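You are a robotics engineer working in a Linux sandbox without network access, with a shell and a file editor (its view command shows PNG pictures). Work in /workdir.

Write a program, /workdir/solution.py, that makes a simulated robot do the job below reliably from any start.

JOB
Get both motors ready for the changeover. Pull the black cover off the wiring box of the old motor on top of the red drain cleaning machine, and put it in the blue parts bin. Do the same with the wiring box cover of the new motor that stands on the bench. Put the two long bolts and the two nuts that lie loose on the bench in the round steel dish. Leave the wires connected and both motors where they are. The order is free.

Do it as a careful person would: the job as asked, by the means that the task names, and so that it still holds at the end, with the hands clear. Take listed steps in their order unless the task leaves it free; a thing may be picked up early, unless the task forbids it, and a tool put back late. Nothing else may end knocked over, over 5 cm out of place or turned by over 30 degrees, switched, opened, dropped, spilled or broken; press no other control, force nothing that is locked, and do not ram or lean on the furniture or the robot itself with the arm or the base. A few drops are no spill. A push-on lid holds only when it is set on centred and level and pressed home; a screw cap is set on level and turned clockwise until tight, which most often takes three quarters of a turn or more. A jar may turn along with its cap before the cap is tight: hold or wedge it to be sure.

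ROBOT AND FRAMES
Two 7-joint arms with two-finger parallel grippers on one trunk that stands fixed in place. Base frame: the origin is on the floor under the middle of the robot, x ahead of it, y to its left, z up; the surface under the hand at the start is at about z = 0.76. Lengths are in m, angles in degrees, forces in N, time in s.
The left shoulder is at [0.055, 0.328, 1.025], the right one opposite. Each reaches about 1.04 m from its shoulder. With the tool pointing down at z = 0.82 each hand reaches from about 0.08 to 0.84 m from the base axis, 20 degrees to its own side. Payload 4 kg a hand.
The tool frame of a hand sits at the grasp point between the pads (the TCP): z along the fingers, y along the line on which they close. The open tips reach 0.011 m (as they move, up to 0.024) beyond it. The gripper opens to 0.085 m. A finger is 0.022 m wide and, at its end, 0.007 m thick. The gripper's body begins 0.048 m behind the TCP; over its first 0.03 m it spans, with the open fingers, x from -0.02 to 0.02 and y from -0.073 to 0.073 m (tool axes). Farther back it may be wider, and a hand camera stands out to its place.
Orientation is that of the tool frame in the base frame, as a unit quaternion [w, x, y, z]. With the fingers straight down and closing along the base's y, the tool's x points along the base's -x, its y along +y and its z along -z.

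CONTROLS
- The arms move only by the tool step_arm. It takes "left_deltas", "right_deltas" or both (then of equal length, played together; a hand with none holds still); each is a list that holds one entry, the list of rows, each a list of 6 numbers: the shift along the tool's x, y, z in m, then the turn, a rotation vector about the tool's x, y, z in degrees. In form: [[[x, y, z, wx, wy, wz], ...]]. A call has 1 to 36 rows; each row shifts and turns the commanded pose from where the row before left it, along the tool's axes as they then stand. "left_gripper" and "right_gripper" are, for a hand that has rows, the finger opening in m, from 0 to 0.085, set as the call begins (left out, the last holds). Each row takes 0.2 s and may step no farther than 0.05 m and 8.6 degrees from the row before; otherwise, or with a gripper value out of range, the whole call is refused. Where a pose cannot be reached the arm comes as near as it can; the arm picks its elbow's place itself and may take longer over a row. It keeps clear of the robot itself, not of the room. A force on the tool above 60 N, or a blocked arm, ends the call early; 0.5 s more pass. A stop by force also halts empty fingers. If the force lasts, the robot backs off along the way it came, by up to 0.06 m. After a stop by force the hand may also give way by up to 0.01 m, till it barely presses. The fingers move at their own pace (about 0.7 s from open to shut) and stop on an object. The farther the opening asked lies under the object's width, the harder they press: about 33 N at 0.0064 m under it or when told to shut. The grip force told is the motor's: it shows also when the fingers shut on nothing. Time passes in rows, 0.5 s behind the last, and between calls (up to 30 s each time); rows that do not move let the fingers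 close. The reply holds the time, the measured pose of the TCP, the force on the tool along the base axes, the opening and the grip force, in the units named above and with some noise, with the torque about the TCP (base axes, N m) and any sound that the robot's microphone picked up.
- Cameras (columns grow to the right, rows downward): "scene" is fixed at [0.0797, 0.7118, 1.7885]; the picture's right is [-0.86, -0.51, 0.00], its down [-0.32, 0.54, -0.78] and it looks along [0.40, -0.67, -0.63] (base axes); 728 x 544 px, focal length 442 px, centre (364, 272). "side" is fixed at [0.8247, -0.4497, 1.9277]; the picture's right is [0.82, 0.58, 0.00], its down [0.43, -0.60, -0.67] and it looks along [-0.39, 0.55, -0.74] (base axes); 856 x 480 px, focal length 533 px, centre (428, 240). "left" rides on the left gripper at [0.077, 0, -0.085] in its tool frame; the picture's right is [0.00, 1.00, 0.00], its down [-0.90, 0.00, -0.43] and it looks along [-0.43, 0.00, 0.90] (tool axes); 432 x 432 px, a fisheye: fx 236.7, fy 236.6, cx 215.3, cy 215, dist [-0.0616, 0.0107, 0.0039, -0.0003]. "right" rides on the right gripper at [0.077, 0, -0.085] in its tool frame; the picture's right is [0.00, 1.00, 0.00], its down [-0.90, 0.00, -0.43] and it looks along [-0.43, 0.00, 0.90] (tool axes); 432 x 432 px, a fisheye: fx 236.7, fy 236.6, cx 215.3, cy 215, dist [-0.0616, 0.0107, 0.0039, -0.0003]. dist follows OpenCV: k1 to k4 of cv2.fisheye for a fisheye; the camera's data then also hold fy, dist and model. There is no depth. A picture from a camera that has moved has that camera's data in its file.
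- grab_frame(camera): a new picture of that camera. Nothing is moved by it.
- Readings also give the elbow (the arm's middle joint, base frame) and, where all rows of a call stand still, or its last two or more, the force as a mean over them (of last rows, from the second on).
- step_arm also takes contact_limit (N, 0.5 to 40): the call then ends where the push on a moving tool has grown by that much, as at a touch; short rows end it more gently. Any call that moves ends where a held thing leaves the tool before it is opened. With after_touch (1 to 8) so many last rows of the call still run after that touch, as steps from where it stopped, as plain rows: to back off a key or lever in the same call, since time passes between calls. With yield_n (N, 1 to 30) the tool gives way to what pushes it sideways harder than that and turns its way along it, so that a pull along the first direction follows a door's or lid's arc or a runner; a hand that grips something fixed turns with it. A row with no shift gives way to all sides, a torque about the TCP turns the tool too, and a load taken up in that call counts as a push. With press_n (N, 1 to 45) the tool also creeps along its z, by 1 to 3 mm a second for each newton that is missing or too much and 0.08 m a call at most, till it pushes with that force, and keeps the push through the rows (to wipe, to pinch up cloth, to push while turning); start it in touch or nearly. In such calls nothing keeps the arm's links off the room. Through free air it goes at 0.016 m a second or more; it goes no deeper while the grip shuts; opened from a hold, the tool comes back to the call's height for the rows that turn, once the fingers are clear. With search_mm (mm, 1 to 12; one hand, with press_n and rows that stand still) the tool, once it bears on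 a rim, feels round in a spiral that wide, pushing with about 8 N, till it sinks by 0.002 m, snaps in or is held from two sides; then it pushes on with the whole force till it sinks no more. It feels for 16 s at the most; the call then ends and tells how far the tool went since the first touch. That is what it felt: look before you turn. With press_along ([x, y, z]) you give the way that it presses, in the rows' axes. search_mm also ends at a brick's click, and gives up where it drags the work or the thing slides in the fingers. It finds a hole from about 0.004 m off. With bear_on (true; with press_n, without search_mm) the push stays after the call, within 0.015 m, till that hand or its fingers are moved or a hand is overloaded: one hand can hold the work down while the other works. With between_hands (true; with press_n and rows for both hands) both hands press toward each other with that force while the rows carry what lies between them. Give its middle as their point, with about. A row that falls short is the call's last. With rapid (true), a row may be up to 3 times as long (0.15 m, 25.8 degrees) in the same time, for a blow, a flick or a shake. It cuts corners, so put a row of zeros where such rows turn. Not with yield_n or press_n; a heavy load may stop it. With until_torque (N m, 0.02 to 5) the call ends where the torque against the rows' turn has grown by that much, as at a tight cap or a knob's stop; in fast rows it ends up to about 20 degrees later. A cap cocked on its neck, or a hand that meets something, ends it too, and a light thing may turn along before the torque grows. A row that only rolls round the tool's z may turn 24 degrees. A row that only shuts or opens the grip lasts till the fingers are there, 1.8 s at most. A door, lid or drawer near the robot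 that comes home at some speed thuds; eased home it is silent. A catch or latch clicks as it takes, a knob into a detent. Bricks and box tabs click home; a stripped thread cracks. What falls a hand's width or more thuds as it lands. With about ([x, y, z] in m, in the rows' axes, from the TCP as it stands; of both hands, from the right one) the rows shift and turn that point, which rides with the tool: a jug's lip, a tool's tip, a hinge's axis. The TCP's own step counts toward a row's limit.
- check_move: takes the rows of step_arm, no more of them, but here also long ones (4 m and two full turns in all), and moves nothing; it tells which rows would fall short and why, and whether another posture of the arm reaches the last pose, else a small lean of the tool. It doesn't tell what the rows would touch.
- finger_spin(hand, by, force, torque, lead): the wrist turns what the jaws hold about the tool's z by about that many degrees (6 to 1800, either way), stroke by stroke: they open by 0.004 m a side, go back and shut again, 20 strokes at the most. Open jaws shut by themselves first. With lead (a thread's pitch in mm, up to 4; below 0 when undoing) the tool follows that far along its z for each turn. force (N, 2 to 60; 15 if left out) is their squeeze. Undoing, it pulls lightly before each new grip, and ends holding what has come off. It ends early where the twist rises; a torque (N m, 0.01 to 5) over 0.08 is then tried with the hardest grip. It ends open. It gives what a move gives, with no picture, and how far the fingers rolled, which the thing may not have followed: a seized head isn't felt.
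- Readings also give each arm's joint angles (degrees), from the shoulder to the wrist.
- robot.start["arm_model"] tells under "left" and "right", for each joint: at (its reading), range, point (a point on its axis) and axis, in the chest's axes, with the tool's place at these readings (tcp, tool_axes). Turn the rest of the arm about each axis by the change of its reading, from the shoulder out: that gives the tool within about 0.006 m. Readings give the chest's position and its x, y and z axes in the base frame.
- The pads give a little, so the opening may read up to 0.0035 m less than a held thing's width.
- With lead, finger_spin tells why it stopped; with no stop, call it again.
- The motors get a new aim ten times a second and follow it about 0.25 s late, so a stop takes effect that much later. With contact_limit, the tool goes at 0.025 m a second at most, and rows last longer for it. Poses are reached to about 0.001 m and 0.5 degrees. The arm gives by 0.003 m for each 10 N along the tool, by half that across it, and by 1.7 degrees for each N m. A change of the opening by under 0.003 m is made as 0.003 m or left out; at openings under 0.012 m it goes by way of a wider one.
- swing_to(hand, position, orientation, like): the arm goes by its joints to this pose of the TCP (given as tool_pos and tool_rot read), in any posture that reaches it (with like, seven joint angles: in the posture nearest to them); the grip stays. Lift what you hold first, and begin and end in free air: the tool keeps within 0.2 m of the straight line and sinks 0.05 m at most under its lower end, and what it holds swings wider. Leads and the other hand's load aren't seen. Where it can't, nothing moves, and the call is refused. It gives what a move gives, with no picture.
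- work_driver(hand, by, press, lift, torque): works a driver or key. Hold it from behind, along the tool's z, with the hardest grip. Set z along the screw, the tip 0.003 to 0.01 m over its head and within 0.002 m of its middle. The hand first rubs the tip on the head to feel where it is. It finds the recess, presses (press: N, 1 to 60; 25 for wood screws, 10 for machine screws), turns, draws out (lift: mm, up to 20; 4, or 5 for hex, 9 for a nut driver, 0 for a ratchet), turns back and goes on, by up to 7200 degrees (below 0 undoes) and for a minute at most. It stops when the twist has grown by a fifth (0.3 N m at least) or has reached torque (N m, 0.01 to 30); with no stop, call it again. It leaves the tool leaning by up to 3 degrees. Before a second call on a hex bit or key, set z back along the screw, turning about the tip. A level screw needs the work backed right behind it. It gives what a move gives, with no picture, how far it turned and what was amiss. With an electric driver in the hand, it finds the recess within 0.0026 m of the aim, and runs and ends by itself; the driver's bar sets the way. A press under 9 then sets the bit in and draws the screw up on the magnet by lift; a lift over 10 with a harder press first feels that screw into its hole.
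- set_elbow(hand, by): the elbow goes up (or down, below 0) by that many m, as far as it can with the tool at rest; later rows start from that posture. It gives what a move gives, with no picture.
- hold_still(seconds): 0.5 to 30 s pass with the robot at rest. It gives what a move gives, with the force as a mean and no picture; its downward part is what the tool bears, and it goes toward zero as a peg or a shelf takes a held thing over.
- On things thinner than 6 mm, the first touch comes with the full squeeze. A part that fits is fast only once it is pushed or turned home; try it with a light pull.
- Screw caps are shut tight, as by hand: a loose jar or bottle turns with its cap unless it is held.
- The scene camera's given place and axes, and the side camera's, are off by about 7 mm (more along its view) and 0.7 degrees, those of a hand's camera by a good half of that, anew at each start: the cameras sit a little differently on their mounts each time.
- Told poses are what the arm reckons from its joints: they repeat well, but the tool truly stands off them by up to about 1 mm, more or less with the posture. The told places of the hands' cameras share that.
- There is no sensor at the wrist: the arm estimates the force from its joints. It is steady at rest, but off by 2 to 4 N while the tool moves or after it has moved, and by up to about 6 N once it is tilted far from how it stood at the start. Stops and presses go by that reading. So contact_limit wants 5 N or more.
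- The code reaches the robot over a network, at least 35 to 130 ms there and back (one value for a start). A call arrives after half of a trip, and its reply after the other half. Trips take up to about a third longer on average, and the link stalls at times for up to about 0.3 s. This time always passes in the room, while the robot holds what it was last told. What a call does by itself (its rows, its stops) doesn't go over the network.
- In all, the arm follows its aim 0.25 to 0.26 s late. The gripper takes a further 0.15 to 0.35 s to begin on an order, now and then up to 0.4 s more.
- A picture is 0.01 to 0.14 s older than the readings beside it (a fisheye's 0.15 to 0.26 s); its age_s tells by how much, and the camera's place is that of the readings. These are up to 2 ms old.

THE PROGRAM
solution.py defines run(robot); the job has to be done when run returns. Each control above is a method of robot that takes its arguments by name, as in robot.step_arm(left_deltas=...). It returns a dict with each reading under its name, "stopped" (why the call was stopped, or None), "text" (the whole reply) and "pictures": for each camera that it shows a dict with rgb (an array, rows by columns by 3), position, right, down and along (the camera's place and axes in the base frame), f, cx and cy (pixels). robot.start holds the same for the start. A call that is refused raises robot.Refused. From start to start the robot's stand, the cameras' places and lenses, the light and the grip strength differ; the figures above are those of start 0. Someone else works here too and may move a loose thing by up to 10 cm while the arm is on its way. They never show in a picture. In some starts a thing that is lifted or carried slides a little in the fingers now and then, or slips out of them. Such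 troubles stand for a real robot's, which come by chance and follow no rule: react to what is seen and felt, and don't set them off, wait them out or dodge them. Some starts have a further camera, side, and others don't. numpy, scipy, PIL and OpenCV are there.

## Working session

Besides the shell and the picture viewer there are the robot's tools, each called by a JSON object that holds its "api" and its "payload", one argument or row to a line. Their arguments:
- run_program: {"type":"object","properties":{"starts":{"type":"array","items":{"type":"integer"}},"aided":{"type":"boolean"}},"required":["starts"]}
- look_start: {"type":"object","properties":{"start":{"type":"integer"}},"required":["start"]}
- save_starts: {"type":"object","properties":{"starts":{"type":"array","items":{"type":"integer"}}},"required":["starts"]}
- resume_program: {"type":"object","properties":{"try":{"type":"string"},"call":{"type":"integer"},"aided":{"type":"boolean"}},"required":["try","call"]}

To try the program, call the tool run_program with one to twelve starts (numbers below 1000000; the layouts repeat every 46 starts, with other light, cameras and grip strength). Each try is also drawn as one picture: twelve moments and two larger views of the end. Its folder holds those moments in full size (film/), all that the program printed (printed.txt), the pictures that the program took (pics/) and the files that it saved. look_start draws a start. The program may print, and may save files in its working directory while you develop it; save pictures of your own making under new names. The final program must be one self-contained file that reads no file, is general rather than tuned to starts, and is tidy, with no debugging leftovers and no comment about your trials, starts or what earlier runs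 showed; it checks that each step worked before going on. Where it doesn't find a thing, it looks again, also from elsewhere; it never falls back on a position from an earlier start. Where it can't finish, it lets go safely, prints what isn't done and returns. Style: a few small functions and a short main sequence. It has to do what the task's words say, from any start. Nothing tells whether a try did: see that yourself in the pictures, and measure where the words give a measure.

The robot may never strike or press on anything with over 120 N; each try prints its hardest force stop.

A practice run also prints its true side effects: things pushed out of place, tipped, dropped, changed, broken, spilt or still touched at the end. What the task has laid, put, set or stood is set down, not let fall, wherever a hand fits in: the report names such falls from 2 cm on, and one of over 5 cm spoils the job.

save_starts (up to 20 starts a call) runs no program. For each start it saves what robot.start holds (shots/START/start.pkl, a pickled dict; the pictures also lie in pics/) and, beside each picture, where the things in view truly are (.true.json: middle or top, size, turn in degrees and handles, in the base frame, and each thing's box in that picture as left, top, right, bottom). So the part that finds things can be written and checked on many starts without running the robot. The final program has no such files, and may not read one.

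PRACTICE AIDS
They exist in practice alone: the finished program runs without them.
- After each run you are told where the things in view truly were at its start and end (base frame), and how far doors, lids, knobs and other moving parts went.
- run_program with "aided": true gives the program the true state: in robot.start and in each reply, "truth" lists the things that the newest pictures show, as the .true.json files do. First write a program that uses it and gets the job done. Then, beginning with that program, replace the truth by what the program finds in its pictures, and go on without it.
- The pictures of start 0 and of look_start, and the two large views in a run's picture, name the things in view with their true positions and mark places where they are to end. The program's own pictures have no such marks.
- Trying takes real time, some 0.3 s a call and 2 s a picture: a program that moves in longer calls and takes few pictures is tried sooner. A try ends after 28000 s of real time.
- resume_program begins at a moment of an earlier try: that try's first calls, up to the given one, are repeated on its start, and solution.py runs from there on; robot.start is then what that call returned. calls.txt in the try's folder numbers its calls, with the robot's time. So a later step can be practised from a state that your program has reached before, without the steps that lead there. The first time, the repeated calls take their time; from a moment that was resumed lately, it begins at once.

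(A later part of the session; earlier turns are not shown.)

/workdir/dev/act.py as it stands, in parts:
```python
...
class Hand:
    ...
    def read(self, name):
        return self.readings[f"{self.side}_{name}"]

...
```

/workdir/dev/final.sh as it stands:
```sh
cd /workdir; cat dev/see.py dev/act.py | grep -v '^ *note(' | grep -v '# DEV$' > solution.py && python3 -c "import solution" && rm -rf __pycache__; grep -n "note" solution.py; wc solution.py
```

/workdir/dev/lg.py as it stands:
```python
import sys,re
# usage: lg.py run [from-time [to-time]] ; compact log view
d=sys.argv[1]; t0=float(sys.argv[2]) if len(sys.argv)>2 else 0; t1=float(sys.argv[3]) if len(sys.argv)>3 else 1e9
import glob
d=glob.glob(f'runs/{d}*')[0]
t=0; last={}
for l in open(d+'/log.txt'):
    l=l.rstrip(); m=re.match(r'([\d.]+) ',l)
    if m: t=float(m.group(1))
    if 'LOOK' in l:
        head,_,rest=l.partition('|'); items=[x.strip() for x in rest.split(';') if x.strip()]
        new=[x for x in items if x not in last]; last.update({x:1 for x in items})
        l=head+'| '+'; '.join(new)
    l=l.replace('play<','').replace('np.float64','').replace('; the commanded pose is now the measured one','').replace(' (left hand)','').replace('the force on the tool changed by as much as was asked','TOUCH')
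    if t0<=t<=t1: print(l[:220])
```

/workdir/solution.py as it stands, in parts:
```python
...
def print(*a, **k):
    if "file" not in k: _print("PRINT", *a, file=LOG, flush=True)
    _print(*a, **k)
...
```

{"api": "run_program", "payload": {
  "starts": [27,29,30,31,32,33],
  "aided": true
}}

```text
start 27: the program ran to its end; ended at 305 s after 187 calls; force stops 0; side effects: none; picture: runs/036_start27/film.png
truly, at the start (base frame, m): bolt bin top [0.47, 0.25, 0.764], turned -90.0 degrees; bolt middle [0.43, 0.07, 0.769], turned -90.0 degrees; steel parts dish middle [0.44, -0.07, 0.777], turned -90.0 degrees; bolt middle [0.51, 0.08, 0.769], turned -90.0 degrees; nut middle [0.58, 0.04, 0.764], turned -90.0 degrees; nut middle [0.57, -0.05, 0.764], turned -90.0 degrees; new motor direction switch middle [0.454, -0.27, 0.909], turned to -0.0 degrees (shut -24.0, open 24.0); new motor box cover middle [0.418, -0.275, 0.862], turned -90.0 degrees; new motor reset button middle [0.516, -0.186, 0.885], slid to -0.0 (shut 0.0, open 0.003); new motor middle [0.512, -0.279, 0.838], turned -90.0 degrees; new motor pulley middle [0.53, -0.409, 0.835], turned to 0.0 degrees (shut 0.0, open 360.0); bolt bin middle [0.47, 0.25, 0.822], turned -90.0 degrees; nut driver middle [0.4, -0.56, 0.775], turned -90.0 degrees
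truly, at the end (base frame, m): bolt bin top [0.47, 0.25, 0.764], turned -90.0 degrees; bolt middle [0.446, -0.093, 0.78], turned -1.0 degrees; steel parts dish middle [0.44, -0.07, 0.777], turned -90.0 degrees; bolt middle [0.44, -0.05, 0.78], turned -1.0 degrees; nut middle [0.414, -0.071, 0.775], turned -84.0 degrees; nut middle [0.469, -0.071, 0.775], turned -86.0 degrees; bolt bin middle [0.47, 0.25, 0.822], turned -90.0 degrees; new motor box cover middle [0.47, 0.25, 0.774], turned -89.0 degrees; old motor box cover middle [0.471, 0.247, 0.767], turned -90.0 degrees; nut driver middle [0.4, -0.56, 0.775], turned -90.0 degrees; new motor pulley middle [0.53, -0.409, 0.835], turned to -0.0 degrees (shut 0.0, open 360.0); new motor blue wire middle [0.429, -0.298, 0.828]
truly, parts that move: new motor direction switch turns from -24 (shut) to 24 (open) degrees: -0 at the start, -0 to -0 on the way, -0 at the end; new motor reset button slides from 0 (shut) to 3 (open) mm: -0 at the start, -0 to -0 on the way, -0 at the end; new motor pulley turns from 0 (shut) to 360 (open) degrees: 0 at the start, 0 to 0 on the way, -0 at the end; old motor direction switch turns from -24 (shut) to 24 (open) degrees: 0 at the start, 0 to 0 on the way, 0 at the end; pliers handle turns from 0 (shut) to 28 (open) degrees: 0 at the start, 0 to 0 on the way, 0 at the end; folding handle turns from 0 (shut) to 180 (open) degrees: -0 at the start, -0 to -0 on the way, -0 at the end; guard clip bar turns from 0 (shut) to 0 (open) degrees: -0 at the start, -0 to -0 on the way, -0 at the end; cable drum turns from 0 (shut) to 360 (open) degrees: -0 at the start, -0 to -0 on the way, 0 at the end
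All is put away.

start 29: the program ran to its end; ended at 315 s after 187 calls; force stops 0; side effects: none; picture: runs/036_start29/film.png
truly, at the start (base frame, m): bolt bin top [0.42, 0.25, 0.764], turned -90.0 degrees; bolt middle [0.38, 0.07, 0.769], turned -90.0 degrees; steel parts dish middle [0.39, -0.07, 0.777], turned -90.0 degrees; bolt middle [0.46, 0.08, 0.769], turned -90.0 degrees; nut middle [0.53, 0.04, 0.764], turned -90.0 degrees; nut middle [0.52, -0.05, 0.764], turned -90.0 degrees; new motor direction switch middle [0.404, -0.27, 0.909], turned to -0.0 degrees (shut -24.0, open 24.0); new motor box cover middle [0.368, -0.275, 0.862], turned -90.0 degrees; new motor reset button middle [0.466, -0.186, 0.885], slid to -0.0 (shut 0.0, open 0.003); new motor middle [0.462, -0.279, 0.838], turned -90.0 degrees; new motor pulley middle [0.48, -0.409, 0.835], turned to 0.0 degrees (shut 0.0, open 360.0); bolt bin middle [0.42, 0.25, 0.822], turned -90.0 degrees; machine cord middle [0.667, -0.249, 0.846]; old motor box cover middle [0.736, 0.157, 1.261], turned -96.0 degrees; nut driver middle [0.35, -0.56, 0.775], turned -90.0 degrees; front motor bolt middle [0.773, 0.152, 1.157], turned -96.0 degrees
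truly, at the end (base frame, m): bolt bin top [0.42, 0.25, 0.764], turned -90.0 degrees; bolt middle [0.411, -0.084, 0.78], turned 44.0 degrees; steel parts dish middle [0.39, -0.07, 0.777], turned -90.0 degrees; bolt middle [0.379, -0.053, 0.78], turned 44.0 degrees; nut middle [0.373, -0.09, 0.775], turned -16.0 degrees; nut middle [0.412, -0.05, 0.775], turned -14.0 degrees; bolt bin middle [0.42, 0.25, 0.822], turned -90.0 degrees; new motor box cover middle [0.421, 0.248, 0.774], turned -90.0 degrees; old motor box cover middle [0.421, 0.251, 0.767], turned -90.0 degrees; new motor direction switch middle [0.404, -0.27, 0.909], turned to -0.0 degrees (shut -24.0, open 24.0); new motor pulley middle [0.48, -0.409, 0.835], turned to 0.0 degrees (shut 0.0, open 360.0); nut driver middle [0.35, -0.56, 0.775], turned -90.0 degrees; green wire middle [0.746, 0.164, 1.245]; black wire middle [0.742, 0.142, 1.246]; white wire middle [0.751, 0.142, 1.236]; front motor bolt middle [0.773, 0.152, 1.157], turned -96.0 degrees
truly, parts that move: new motor direction switch turns from -24 (shut) to 24 (open) degrees: -0 at the start, -0 to -0 on the way, -0 at the end; new motor reset button slides from 0 (shut) to 3 (open) mm: -0 at the start, -0 to -0 on the way, -0 at the end; new motor pulley turns from 0 (shut) to 360 (open) degrees: 0 at the start, 0 to 0 on the way, 0 at the end; old motor direction switch turns from -24 (shut) to 24 (open) degrees: 0 at the start, 0 to 0 on the way, 0 at the end; motor plate turns from 0 (shut) to 0 (open) degrees: -0 at the start, -0 to -0 on the way, -0 at the end; guard clip bar turns from 0 (shut) to 0 (open) degrees: -0 at the start, -0 to -0 on the way, -0 at the end; pliers handle turns from 0 (shut) to 28 (open) degrees: 0 at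 the start, 0 to 0 on the way, 0 at the end; folding handle turns from 0 (shut) to 180 (open) degrees: -0 at the start, -0 to -0 on the way, -0 at the end
All is put away.

start 30: the program ran to its end; ended at 317 s after 187 calls; force stops 0; side effects: none; picture: runs/036_start30/film.png
truly, at the start (base frame, m): bolt bin top [0.42, 0.3, 0.764], turned -90.0 degrees; bolt middle [0.38, 0.12, 0.769], turned -90.0 degrees; steel parts dish middle [0.39, -0.02, 0.777], turned -90.0 degrees; bolt middle [0.46, 0.13, 0.769], turned -90.0 degrees; nut middle [0.53, 0.09, 0.764], turned -90.0 degrees; nut middle [0.52, 0.0, 0.764], turned -90.0 degrees; new motor direction switch middle [0.404, -0.22, 0.909], turned to -0.0 degrees (shut -24.0, open 24.0); new motor box cover middle [0.368, -0.225, 0.862], turned -90.0 degrees; new motor pulley middle [0.48, -0.359, 0.835], turned to 0.0 degrees (shut 0.0, open 360.0); new motor reset button middle [0.466, -0.136, 0.885], slid to -0.0 (shut 0.0, open 0.003); new motor middle [0.462, -0.229, 0.838], turned -90.0 degrees; bolt bin middle [0.42, 0.3, 0.822], turned -90.0 degrees; nut driver middle [0.35, -0.51, 0.775], turned -90.0 degrees; old motor box cover middle [0.736, 0.207, 1.261], turned -96.0 degrees; front motor bolt middle [0.773, 0.202, 1.157], turned -96.0 degrees; machine cord middle [0.667, -0.199, 0.846]
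truly, at the end (base frame, m): bolt bin top [0.42, 0.3, 0.764], turned -90.0 degrees; bolt middle [0.407, -0.035, 0.78], turned 44.0 degrees; steel parts dish middle [0.39, -0.02, 0.777], turned -90.0 degrees; bolt middle [0.378, -0.001, 0.78], turned 44.0 degrees; nut middle [0.371, -0.039, 0.775], turned -14.0 degrees; nut middle [0.411, 0.001, 0.775], turned -37.0 degrees; bolt bin middle [0.42, 0.3, 0.822], turned -90.0 degrees; new motor box cover middle [0.42, 0.296, 0.774], turned -90.0 degrees; old motor box cover middle [0.421, 0.302, 0.767], turned -90.0 degrees; nut driver middle [0.35, -0.51, 0.775], turned -90.0 degrees; new motor pulley middle [0.48, -0.359, 0.835], turned to 0.0 degrees (shut 0.0, open 360.0); green wire middle [0.746, 0.214, 1.245]; black wire middle [0.742, 0.192, 1.246]; new motor direction switch middle [0.404, -0.22, 0.909], turned to -0.0 degrees (shut -24.0, open 24.0); old motor cord locknut middle [0.754, 0.153, 1.246], turned to 0.0 degrees (shut 0.0, open 3.0); cord gland middle [0.753, 0.144, 1.244], turned -53.0 degrees
truly, parts that move: new motor direction switch turns from -24 (shut) to 24 (open) degrees: -0 at the start, -0 to -0 on the way, -0 at the end; new motor pulley turns from 0 (shut) to 360 (open) degrees: 0 at the start, 0 to 0 on the way, 0 at the end; new motor reset button slides from 0 (shut) to 3 (open) mm: -0 at the start, -0 to -0 on the way, -0 at the end; old motor direction switch turns from -24 (shut) to 24 (open) degrees: 0 at the start, 0 to 0 on the way, 0 at the end; motor plate turns from 0 (shut) to 0 (open) degrees: -0 at the start, -0 to -0 on the way, -0 at the end; old motor pulley turns from 0 (shut) to 360 (open) degrees: -0 at the start, -0 to -0 on the way, -0 at the end; pliers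 handle turns from 0 (shut) to 28 (open) degrees: 0 at the start, 0 to 0 on the way, 0 at the end; folding handle turns from 0 (shut) to 180 (open) degrees: -0 at the start, -0 to -0 on the way, -0 at the end
All is put away.

start 31: the program ran to its end; ended at 343 s after 203 calls; force stops 0; side effects: none; picture: runs/036_start31/film.png
truly, at the start (base frame, m): bolt bin top [0.47, 0.25, 0.764], turned -90.0 degrees; bolt middle [0.43, 0.07, 0.769], turned -90.0 degrees; steel parts dish middle [0.44, -0.07, 0.777], turned -90.0 degrees; bolt middle [0.51, 0.08, 0.769], turned -90.0 degrees; nut middle [0.58, 0.04, 0.764], turned -90.0 degrees; nut middle [0.57, -0.05, 0.764], turned -90.0 degrees; new motor direction switch middle [0.454, -0.27, 0.909], turned to -0.0 degrees (shut -24.0, open 24.0); new motor box cover middle [0.418, -0.275, 0.862], turned -90.0 degrees; new motor reset button middle [0.516, -0.186, 0.885], slid to -0.0 (shut 0.0, open 0.003); new motor middle [0.512, -0.279, 0.838], turned -90.0 degrees; new motor pulley middle [0.53, -0.409, 0.835], turned to 0.0 degrees (shut 0.0, open 360.0); bolt bin middle [0.47, 0.25, 0.822], turned -90.0 degrees; nut driver middle [0.4, -0.56, 0.775], turned -90.0 degrees
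truly, at the end (base frame, m): bolt bin top [0.47, 0.25, 0.764], turned -90.0 degrees; bolt middle [0.459, -0.084, 0.78], turned 44.0 degrees; steel parts dish middle [0.44, -0.07, 0.777], turned -90.0 degrees; bolt middle [0.43, -0.051, 0.78], turned 44.0 degrees; nut middle [0.423, -0.088, 0.775], turned 76.0 degrees; nut middle [0.462, -0.049, 0.775], turned -15.0 degrees; bolt bin middle [0.47, 0.25, 0.822], turned -90.0 degrees; new motor box cover middle [0.473, 0.248, 0.774], turned -92.0 degrees; old motor box cover middle [0.471, 0.249, 0.767], turned -90.0 degrees; nut driver middle [0.4, -0.56, 0.775], turned -90.0 degrees; new motor pulley middle [0.53, -0.409, 0.835], turned to -0.0 degrees (shut 0.0, open 360.0); new motor blue wire middle [0.429, -0.298, 0.828]
truly, parts that move: new motor direction switch turns from -24 (shut) to 24 (open) degrees: -0 at the start, -0 to -0 on the way, -0 at the end; new motor reset button slides from 0 (shut) to 3 (open) mm: -0 at the start, -0 to -0 on the way, -0 at the end; new motor pulley turns from 0 (shut) to 360 (open) degrees: 0 at the start, 0 to 0 on the way, -0 at the end; old motor direction switch turns from -24 (shut) to 24 (open) degrees: 0 at the start, 0 to 0 on the way, 0 at the end; pliers handle turns from 0 (shut) to 28 (open) degrees: 0 at the start, 0 to 0 on the way, 0 at the end; new motor hose barb turns from 0 (shut) to 3 (open) degrees: -0 at the start, -0 to -0 on the way, -0 at the end; folding handle turns from 0 (shut) to 180 (open) degrees: -0 at the start, -0 to -0 on the way, -0 at the end; guard clip bar turns from 0 (shut) to 0 (open) degrees: -0 at the start, -0 to -0 on the way, -0 at the end
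nut: the fingers missed it
All is put away.

start 32: the program ran to its end; ended at 305 s after 187 calls; force stops 0; side effects: none; picture: runs/036_start32/film.png
truly, at the start (base frame, m): bolt bin top [0.42, 0.2, 0.764], turned -90.0 degrees; bolt middle [0.38, 0.02, 0.769], turned -90.0 degrees; steel parts dish middle [0.39, -0.12, 0.777], turned -90.0 degrees; bolt middle [0.46, 0.03, 0.769], turned -90.0 degrees; nut middle [0.53, -0.01, 0.764], turned -90.0 degrees; nut middle [0.52, -0.1, 0.764], turned -90.0 degrees; new motor direction switch middle [0.404, -0.32, 0.909], turned to -0.0 degrees (shut -24.0, open 24.0); new motor box cover middle [0.368, -0.325, 0.862], turned -90.0 degrees; new motor reset button middle [0.466, -0.236, 0.885], slid to -0.0 (shut 0.0, open 0.003); new motor middle [0.462, -0.329, 0.838], turned -90.0 degrees; new motor pulley middle [0.48, -0.459, 0.835], turned to 0.0 degrees (shut 0.0, open 360.0); bolt bin middle [0.42, 0.2, 0.822], turned -90.0 degrees; machine cord middle [0.667, -0.299, 0.846]; old motor box cover middle [0.736, 0.107, 1.261], turned -96.0 degrees
truly, at the end (base frame, m): bolt bin top [0.42, 0.2, 0.764], turned -90.0 degrees; bolt middle [0.393, -0.142, 0.78], turned -1.0 degrees; steel parts dish middle [0.39, -0.12, 0.777], turned -90.0 degrees; bolt middle [0.396, -0.097, 0.78], turned -1.0 degrees; nut middle [0.363, -0.119, 0.775], turned -59.0 degrees; nut middle [0.419, -0.119, 0.775], turned -78.0 degrees; bolt bin middle [0.42, 0.2, 0.822], turned -90.0 degrees; new motor pulley middle [0.48, -0.459, 0.835], turned to 0.0 degrees (shut 0.0, open 360.0); new motor box cover middle [0.419, 0.2, 0.774], turned -90.0 degrees; old motor box cover middle [0.42,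 0.197, 0.767], turned -91.0 degrees; new motor blue wire middle [0.379, -0.348, 0.828]; nut driver middle [0.35, -0.61, 0.775], turned -90.0 degrees; new motor middle [0.462, -0.329, 0.838], turned -90.0 degrees; green wire middle [0.746, 0.114, 1.246]; black wire terminal middle [0.751, 0.13, 1.271], turned -53.0 degrees; black wire middle [0.742, 0.092, 1.246]
truly, parts that move: new motor direction switch turns from -24 (shut) to 24 (open) degrees: -0 at the start, -0 to -0 on the way, -0 at the end; new motor reset button slides from 0 (shut) to 3 (open) mm: -0 at the start, -0 to -0 on the way, -0 at the end; new motor pulley turns from 0 (shut) to 360 (open) degrees: 0 at the start, 0 to 0 on the way, 0 at the end; old motor direction switch turns from -24 (shut) to 24 (open) degrees: 0 at the start, 0 to 0 on the way, 0 at the end; motor plate turns from 0 (shut) to 0 (open) degrees: -0 at the start, -0 to -0 on the way, -0 at the end; pliers handle turns from 0 (shut) to 28 (open) degrees: 0 at the start, 0 to 0 on the way, 0 at the end; folding handle turns from 0 (shut) to 180 (open) degrees: -0 at the start, -0 to -0 on the way, -0 at the end; guard clip bar turns from 0 (shut) to 0 (open) degrees: -0 at the start, -0 to -0 on the way, -0 at the end
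All is put away.

start 33: the program ran to its end; ended at 341 s after 203 calls; force stops 0; side effects: none; picture: runs/036_start33/film.png
truly, at the start (base frame, m): bolt bin top [0.42, 0.25, 0.764], turned -90.0 degrees; bolt middle [0.38, 0.07, 0.769], turned -90.0 degrees; steel parts dish middle [0.39, -0.07, 0.777], turned -90.0 degrees; bolt middle [0.46, 0.08, 0.769], turned -90.0 degrees; nut middle [0.53, 0.04, 0.764], turned -90.0 degrees; nut middle [0.52, -0.05, 0.764], turned -90.0 degrees; new motor direction switch middle [0.404, -0.27, 0.909], turned to -0.0 degrees (shut -24.0, open 24.0); new motor box cover middle [0.368, -0.275, 0.862], turned -90.0 degrees; new motor reset button middle [0.466, -0.186, 0.885], slid to -0.0 (shut 0.0, open 0.003); new motor middle [0.462, -0.279, 0.838], turned -90.0 degrees; new motor pulley middle [0.48, -0.409, 0.835], turned to 0.0 degrees (shut 0.0, open 360.0); bolt bin middle [0.42, 0.25, 0.822], turned -90.0 degrees; machine cord middle [0.667, -0.249, 0.846]; old motor box cover middle [0.736, 0.157, 1.261], turned -96.0 degrees; nut driver middle [0.35, -0.56, 0.775], turned -90.0 degrees
truly, at the end (base frame, m): bolt bin top [0.42, 0.25, 0.764], turned -90.0 degrees; bolt middle [0.409, -0.084, 0.78], turned 44.0 degrees; steel parts dish middle [0.39, -0.07, 0.777], turned -90.0 degrees; bolt middle [0.38, -0.051, 0.78], turned 44.0 degrees; nut middle [0.373, -0.089, 0.775], turned 46.0 degrees; nut middle [0.412, -0.05, 0.775], turned -76.0 degrees; bolt bin middle [0.42, 0.25, 0.822], turned -90.0 degrees; new motor box cover middle [0.421, 0.247, 0.774], turned -90.0 degrees; old motor box cover middle [0.42, 0.247, 0.767], turned -89.0 degrees; new motor direction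 switch middle [0.404, -0.27, 0.909], turned to -0.0 degrees (shut -24.0, open 24.0); new motor pulley middle [0.48, -0.409, 0.835], turned to -0.0 degrees (shut 0.0, open 360.0); nut driver middle [0.35, -0.56, 0.775], turned -90.0 degrees; new motor blue wire middle [0.379, -0.298, 0.828]; green wire middle [0.745, 0.163, 1.245]; new motor middle [0.462, -0.279, 0.838], turned -90.0 degrees
truly, parts that move: new motor direction switch turns from -24 (shut) to 24 (open) degrees: -0 at the start, -0 to -0 on the way, -0 at the end; new motor reset button slides from 0 (shut) to 3 (open) mm: -0 at the start, -0 to -0 on the way, -0 at the end; new motor pulley turns from 0 (shut) to 360 (open) degrees: 0 at the start, 0 to 0 on the way, -0 at the end; old motor direction switch turns from -24 (shut) to 24 (open) degrees: 0 at the start, 0 to 0 on the way, 0 at the end; motor plate turns from 0 (shut) to 0 (open) degrees: -0 at the start, -0 to -0 on the way, -0 at the end; old motor reset button slides from 0 (shut) to 3 (open) mm: -0 at the start, -0 to -0 on the way, -0 at the end; pliers handle turns from 0 (shut) to 28 (open) degrees: 0 at the start, 0 to 0 on the way, 0 at the end; new motor hose barb turns from 0 (shut) to 3 (open) degrees: -0 at the start, -0 to -0 on the way, 0 at the end
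nut: the fingers missed it
All is put away.
```

```bash
cd /workdir; for r in 036_start31 036_start33; do python3 dev/lg.py $r | grep -v -E "^    (bolt|nut|bin|motor|dish) " | grep -B9 -A6 "missed it" | sed 's/<tried<stow_parts<tried<persist//; s/ q \[.*\]//' | cut -c1-190; echo; done
```

```text
72.5 go<hover<pick_part [0.5779 0.0405 0.8455] w 0.0851 0.0 F [-0.1, -1.9, -0.1]
    LOOK p009 pick_part | 
    parts [('bolt', (0.5125), (0.0846), -85), ('nut', (0.582), (0.04), -15)]
76.9 grip<pick_part [0.578  0.04   0.8451] w 0.0365 0.0 F [0.2, -0.2, -0.7]
78.3 go<hover<pick_part [0.5828 0.0401 0.8452] w 0.0365 0.0 F [-0.9, -0.5, -0.7]
79.1 go<pick_part [0.5813 0.0398 0.807 ] w 0.0365 0.1 F [0.4, -1.9, 0.9]
80.6 feel<pick_part [0.581  0.0403 0.784 ] w 0.0365 0.0 F [0.7, -0.6, 1.4]
82.6 grip<pick_part [0.5809 0.0403 0.7839] w 0.0 27.9 F [0.3, -1.7, 1.3]
84.4 grip<release<pick_part [0.5809 0.0402 0.7843] w 0.008 0.1 F [0.0, -0.8, 0.0]
PRINT nut: the fingers missed it
86.2 go<rise<tried<let_go<tried<deliver<stow_parts<tried<persist [0.5802 0.0398 1.0195] w 0.008 0.2 F [-1.1, -1.9, -0.8]
88.5 grip<let_go<tried<deliver<stow_parts<tried<persist [0.5811 0.0388 1.02  ] w 0.0847 0.1 F [-0.3, -1.1, 0.6]
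90.3 go<travel<views<surveys<loose_parts<stow_parts<tried<persist [0.4963 0.144  1.0502] w 0.0847 0.1 F [-0.2, -1.2, 0.2]
    LOOK p010 views<surveys<loose_parts<stow_parts<tried<persist | nut [0.542, 0.109, 0.764] -87.0/0
    parts [('nut', (0.5436), (0.1052), -108), ('bolt', (0.5123), (0.0765), -89), ('bolt', (0.4329), (0.0663), 91)]
95.6 go<hover<pick_part [0.5454 0.11   0.8458] w 0.0847 0.6 F [0.8, -0.9, 0.5]

71.5 go<hover<pick_part [0.5306 0.0382 0.8458] w 0.0853 0.1 F [-0.1, -0.7, 1.1]
    LOOK p009 pick_part | 
    parts [('bolt', (0.4613), (0.0857), -88), ('nut', (0.5306), (0.0397), 91)]
75.8 grip<pick_part [0.5303 0.0383 0.846 ] w 0.0359 0.1 F [-0.2, -0.7, 0.9]
77.3 go<hover<pick_part [0.531  0.0395 0.8449] w 0.0359 0.0 F [0.1, -0.3, 1.6]
78.1 go<pick_part [0.5303 0.04   0.8067] w 0.0359 0.1 F [0.2, 0.9, 0.4]
79.7 feel<pick_part [0.5309 0.0397 0.7841] w 0.0359 0.0 F [-0.9, -0.2, 1.4]
81.8 grip<pick_part [0.5305 0.0395 0.7852] w 0.0 29.6 F [-0.5, -0.2, 1.6]
83.6 grip<release<pick_part [0.5305 0.0395 0.7852] w 0.008 0.1 F [-0.5, -0.2, 1.6]
PRINT nut: the fingers missed it
85.5 go<rise<tried<let_go<tried<deliver<stow_parts<tried<persist [0.5305 0.0391 1.0197] w 0.008 0.0 F [-0.4, -0.4, 0.8]
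87.7 grip<let_go<tried<deliver<stow_parts<tried<persist [0.5306 0.0391 1.0194] w 0.0853 0.0 F [-0.3, -0.3, 0.5]
89.9 go<travel<views<surveys<loose_parts<stow_parts<tried<persist [0.4496 0.1428 1.0501] w 0.0853 0.2 F [-0.1, -0.8, 1.7]
    LOOK p010 views<surveys<loose_parts<stow_parts<tried<persist | nut [0.475, 0.032, 0.764] -89.0/0
    parts [('nut', (0.4761), (0.0304), 157), ('bolt', (0.4606), (0.078), 91), ('bolt', (0.3809), (0.0695), 92)]
95.7 go<hover<pick_part [0.4767 0.0248 0.8459] w 0.0853 0.1 F [-1.1, -0.5, 1.4]
```

```bash
cd /workdir; cp dev/see.py dev/see_v7.py; cp dev/act.py dev/act_v7.py; sh dev/final.sh; python3 -m pyflakes solution.py 2>&1 | head; awk 'length>120 {print FILENAME": "FNR": "length}' solution.py; python3 - <<'E'
import ast,re
s=open('solution.py').read(); t=ast.parse(s)
names=[]
for n in t.body:
    if isinstance(n,(ast.FunctionDef,ast.ClassDef)): names.append(n.name)
    elif isinstance(n,ast.Assign):
        for x in ast.walk(n.targets[0]):
            if isinstance(x,ast.Name): names.append(x.id)
    if isinstance(n,ast.ClassDef): names+= [m.name for m in n.body if isinstance(m,ast.FunctionDef)]
print([n for n in names if len(re.findall(r'\b'+n+r'\b',s))<2])
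for f in ast.walk(t):
    if isinstance(f,ast.FunctionDef):
        st={x.id for x in ast.walk(f) if isinstance(x,ast.Name) and isinstance(x.ctx,ast.Store)}|{a.arg for a in f.args.args}
        ld={x.id for x in ast.walk(f) if isinstance(x,ast.Name) and isinstance(x.ctx,ast.Load)}
        if st-ld-{'_','self'}: print(f.name, st-ld)
print(sorted(((f.end_lineno-f.lineno+1,f.name) for f in ast.walk(t) if isinstance(f,ast.FunctionDef)),reverse=True)[:12])
E
```

```text
900:    """Pulls a cover off its box, and notes that the box is open."""
 1010  5731 46579 solution.py
python3.13: No module named pyflakes
solution.py: 213: 121
solution.py: 270: 121
solution.py: 381: 122
solution.py: 631: 122
solution.py: 785: 124
solution.py: 922: 123
[]
find_machine {'things'}
find_dish {'things'}
score {'scale'}
score {'scale'}
[(25, 'take_cover'), (25, 'fit_cover'), (22, 'pick_part'), (22, 'fit_part'), (21, '__init__'), (20, 'put_cover'), (19, 'find_silhouette'), (18, 'put_part'), (18, 'pull_cover'), (17, 'slide_clear'), (17, 'fit_boxes'), (17, 'find_dish')]
```

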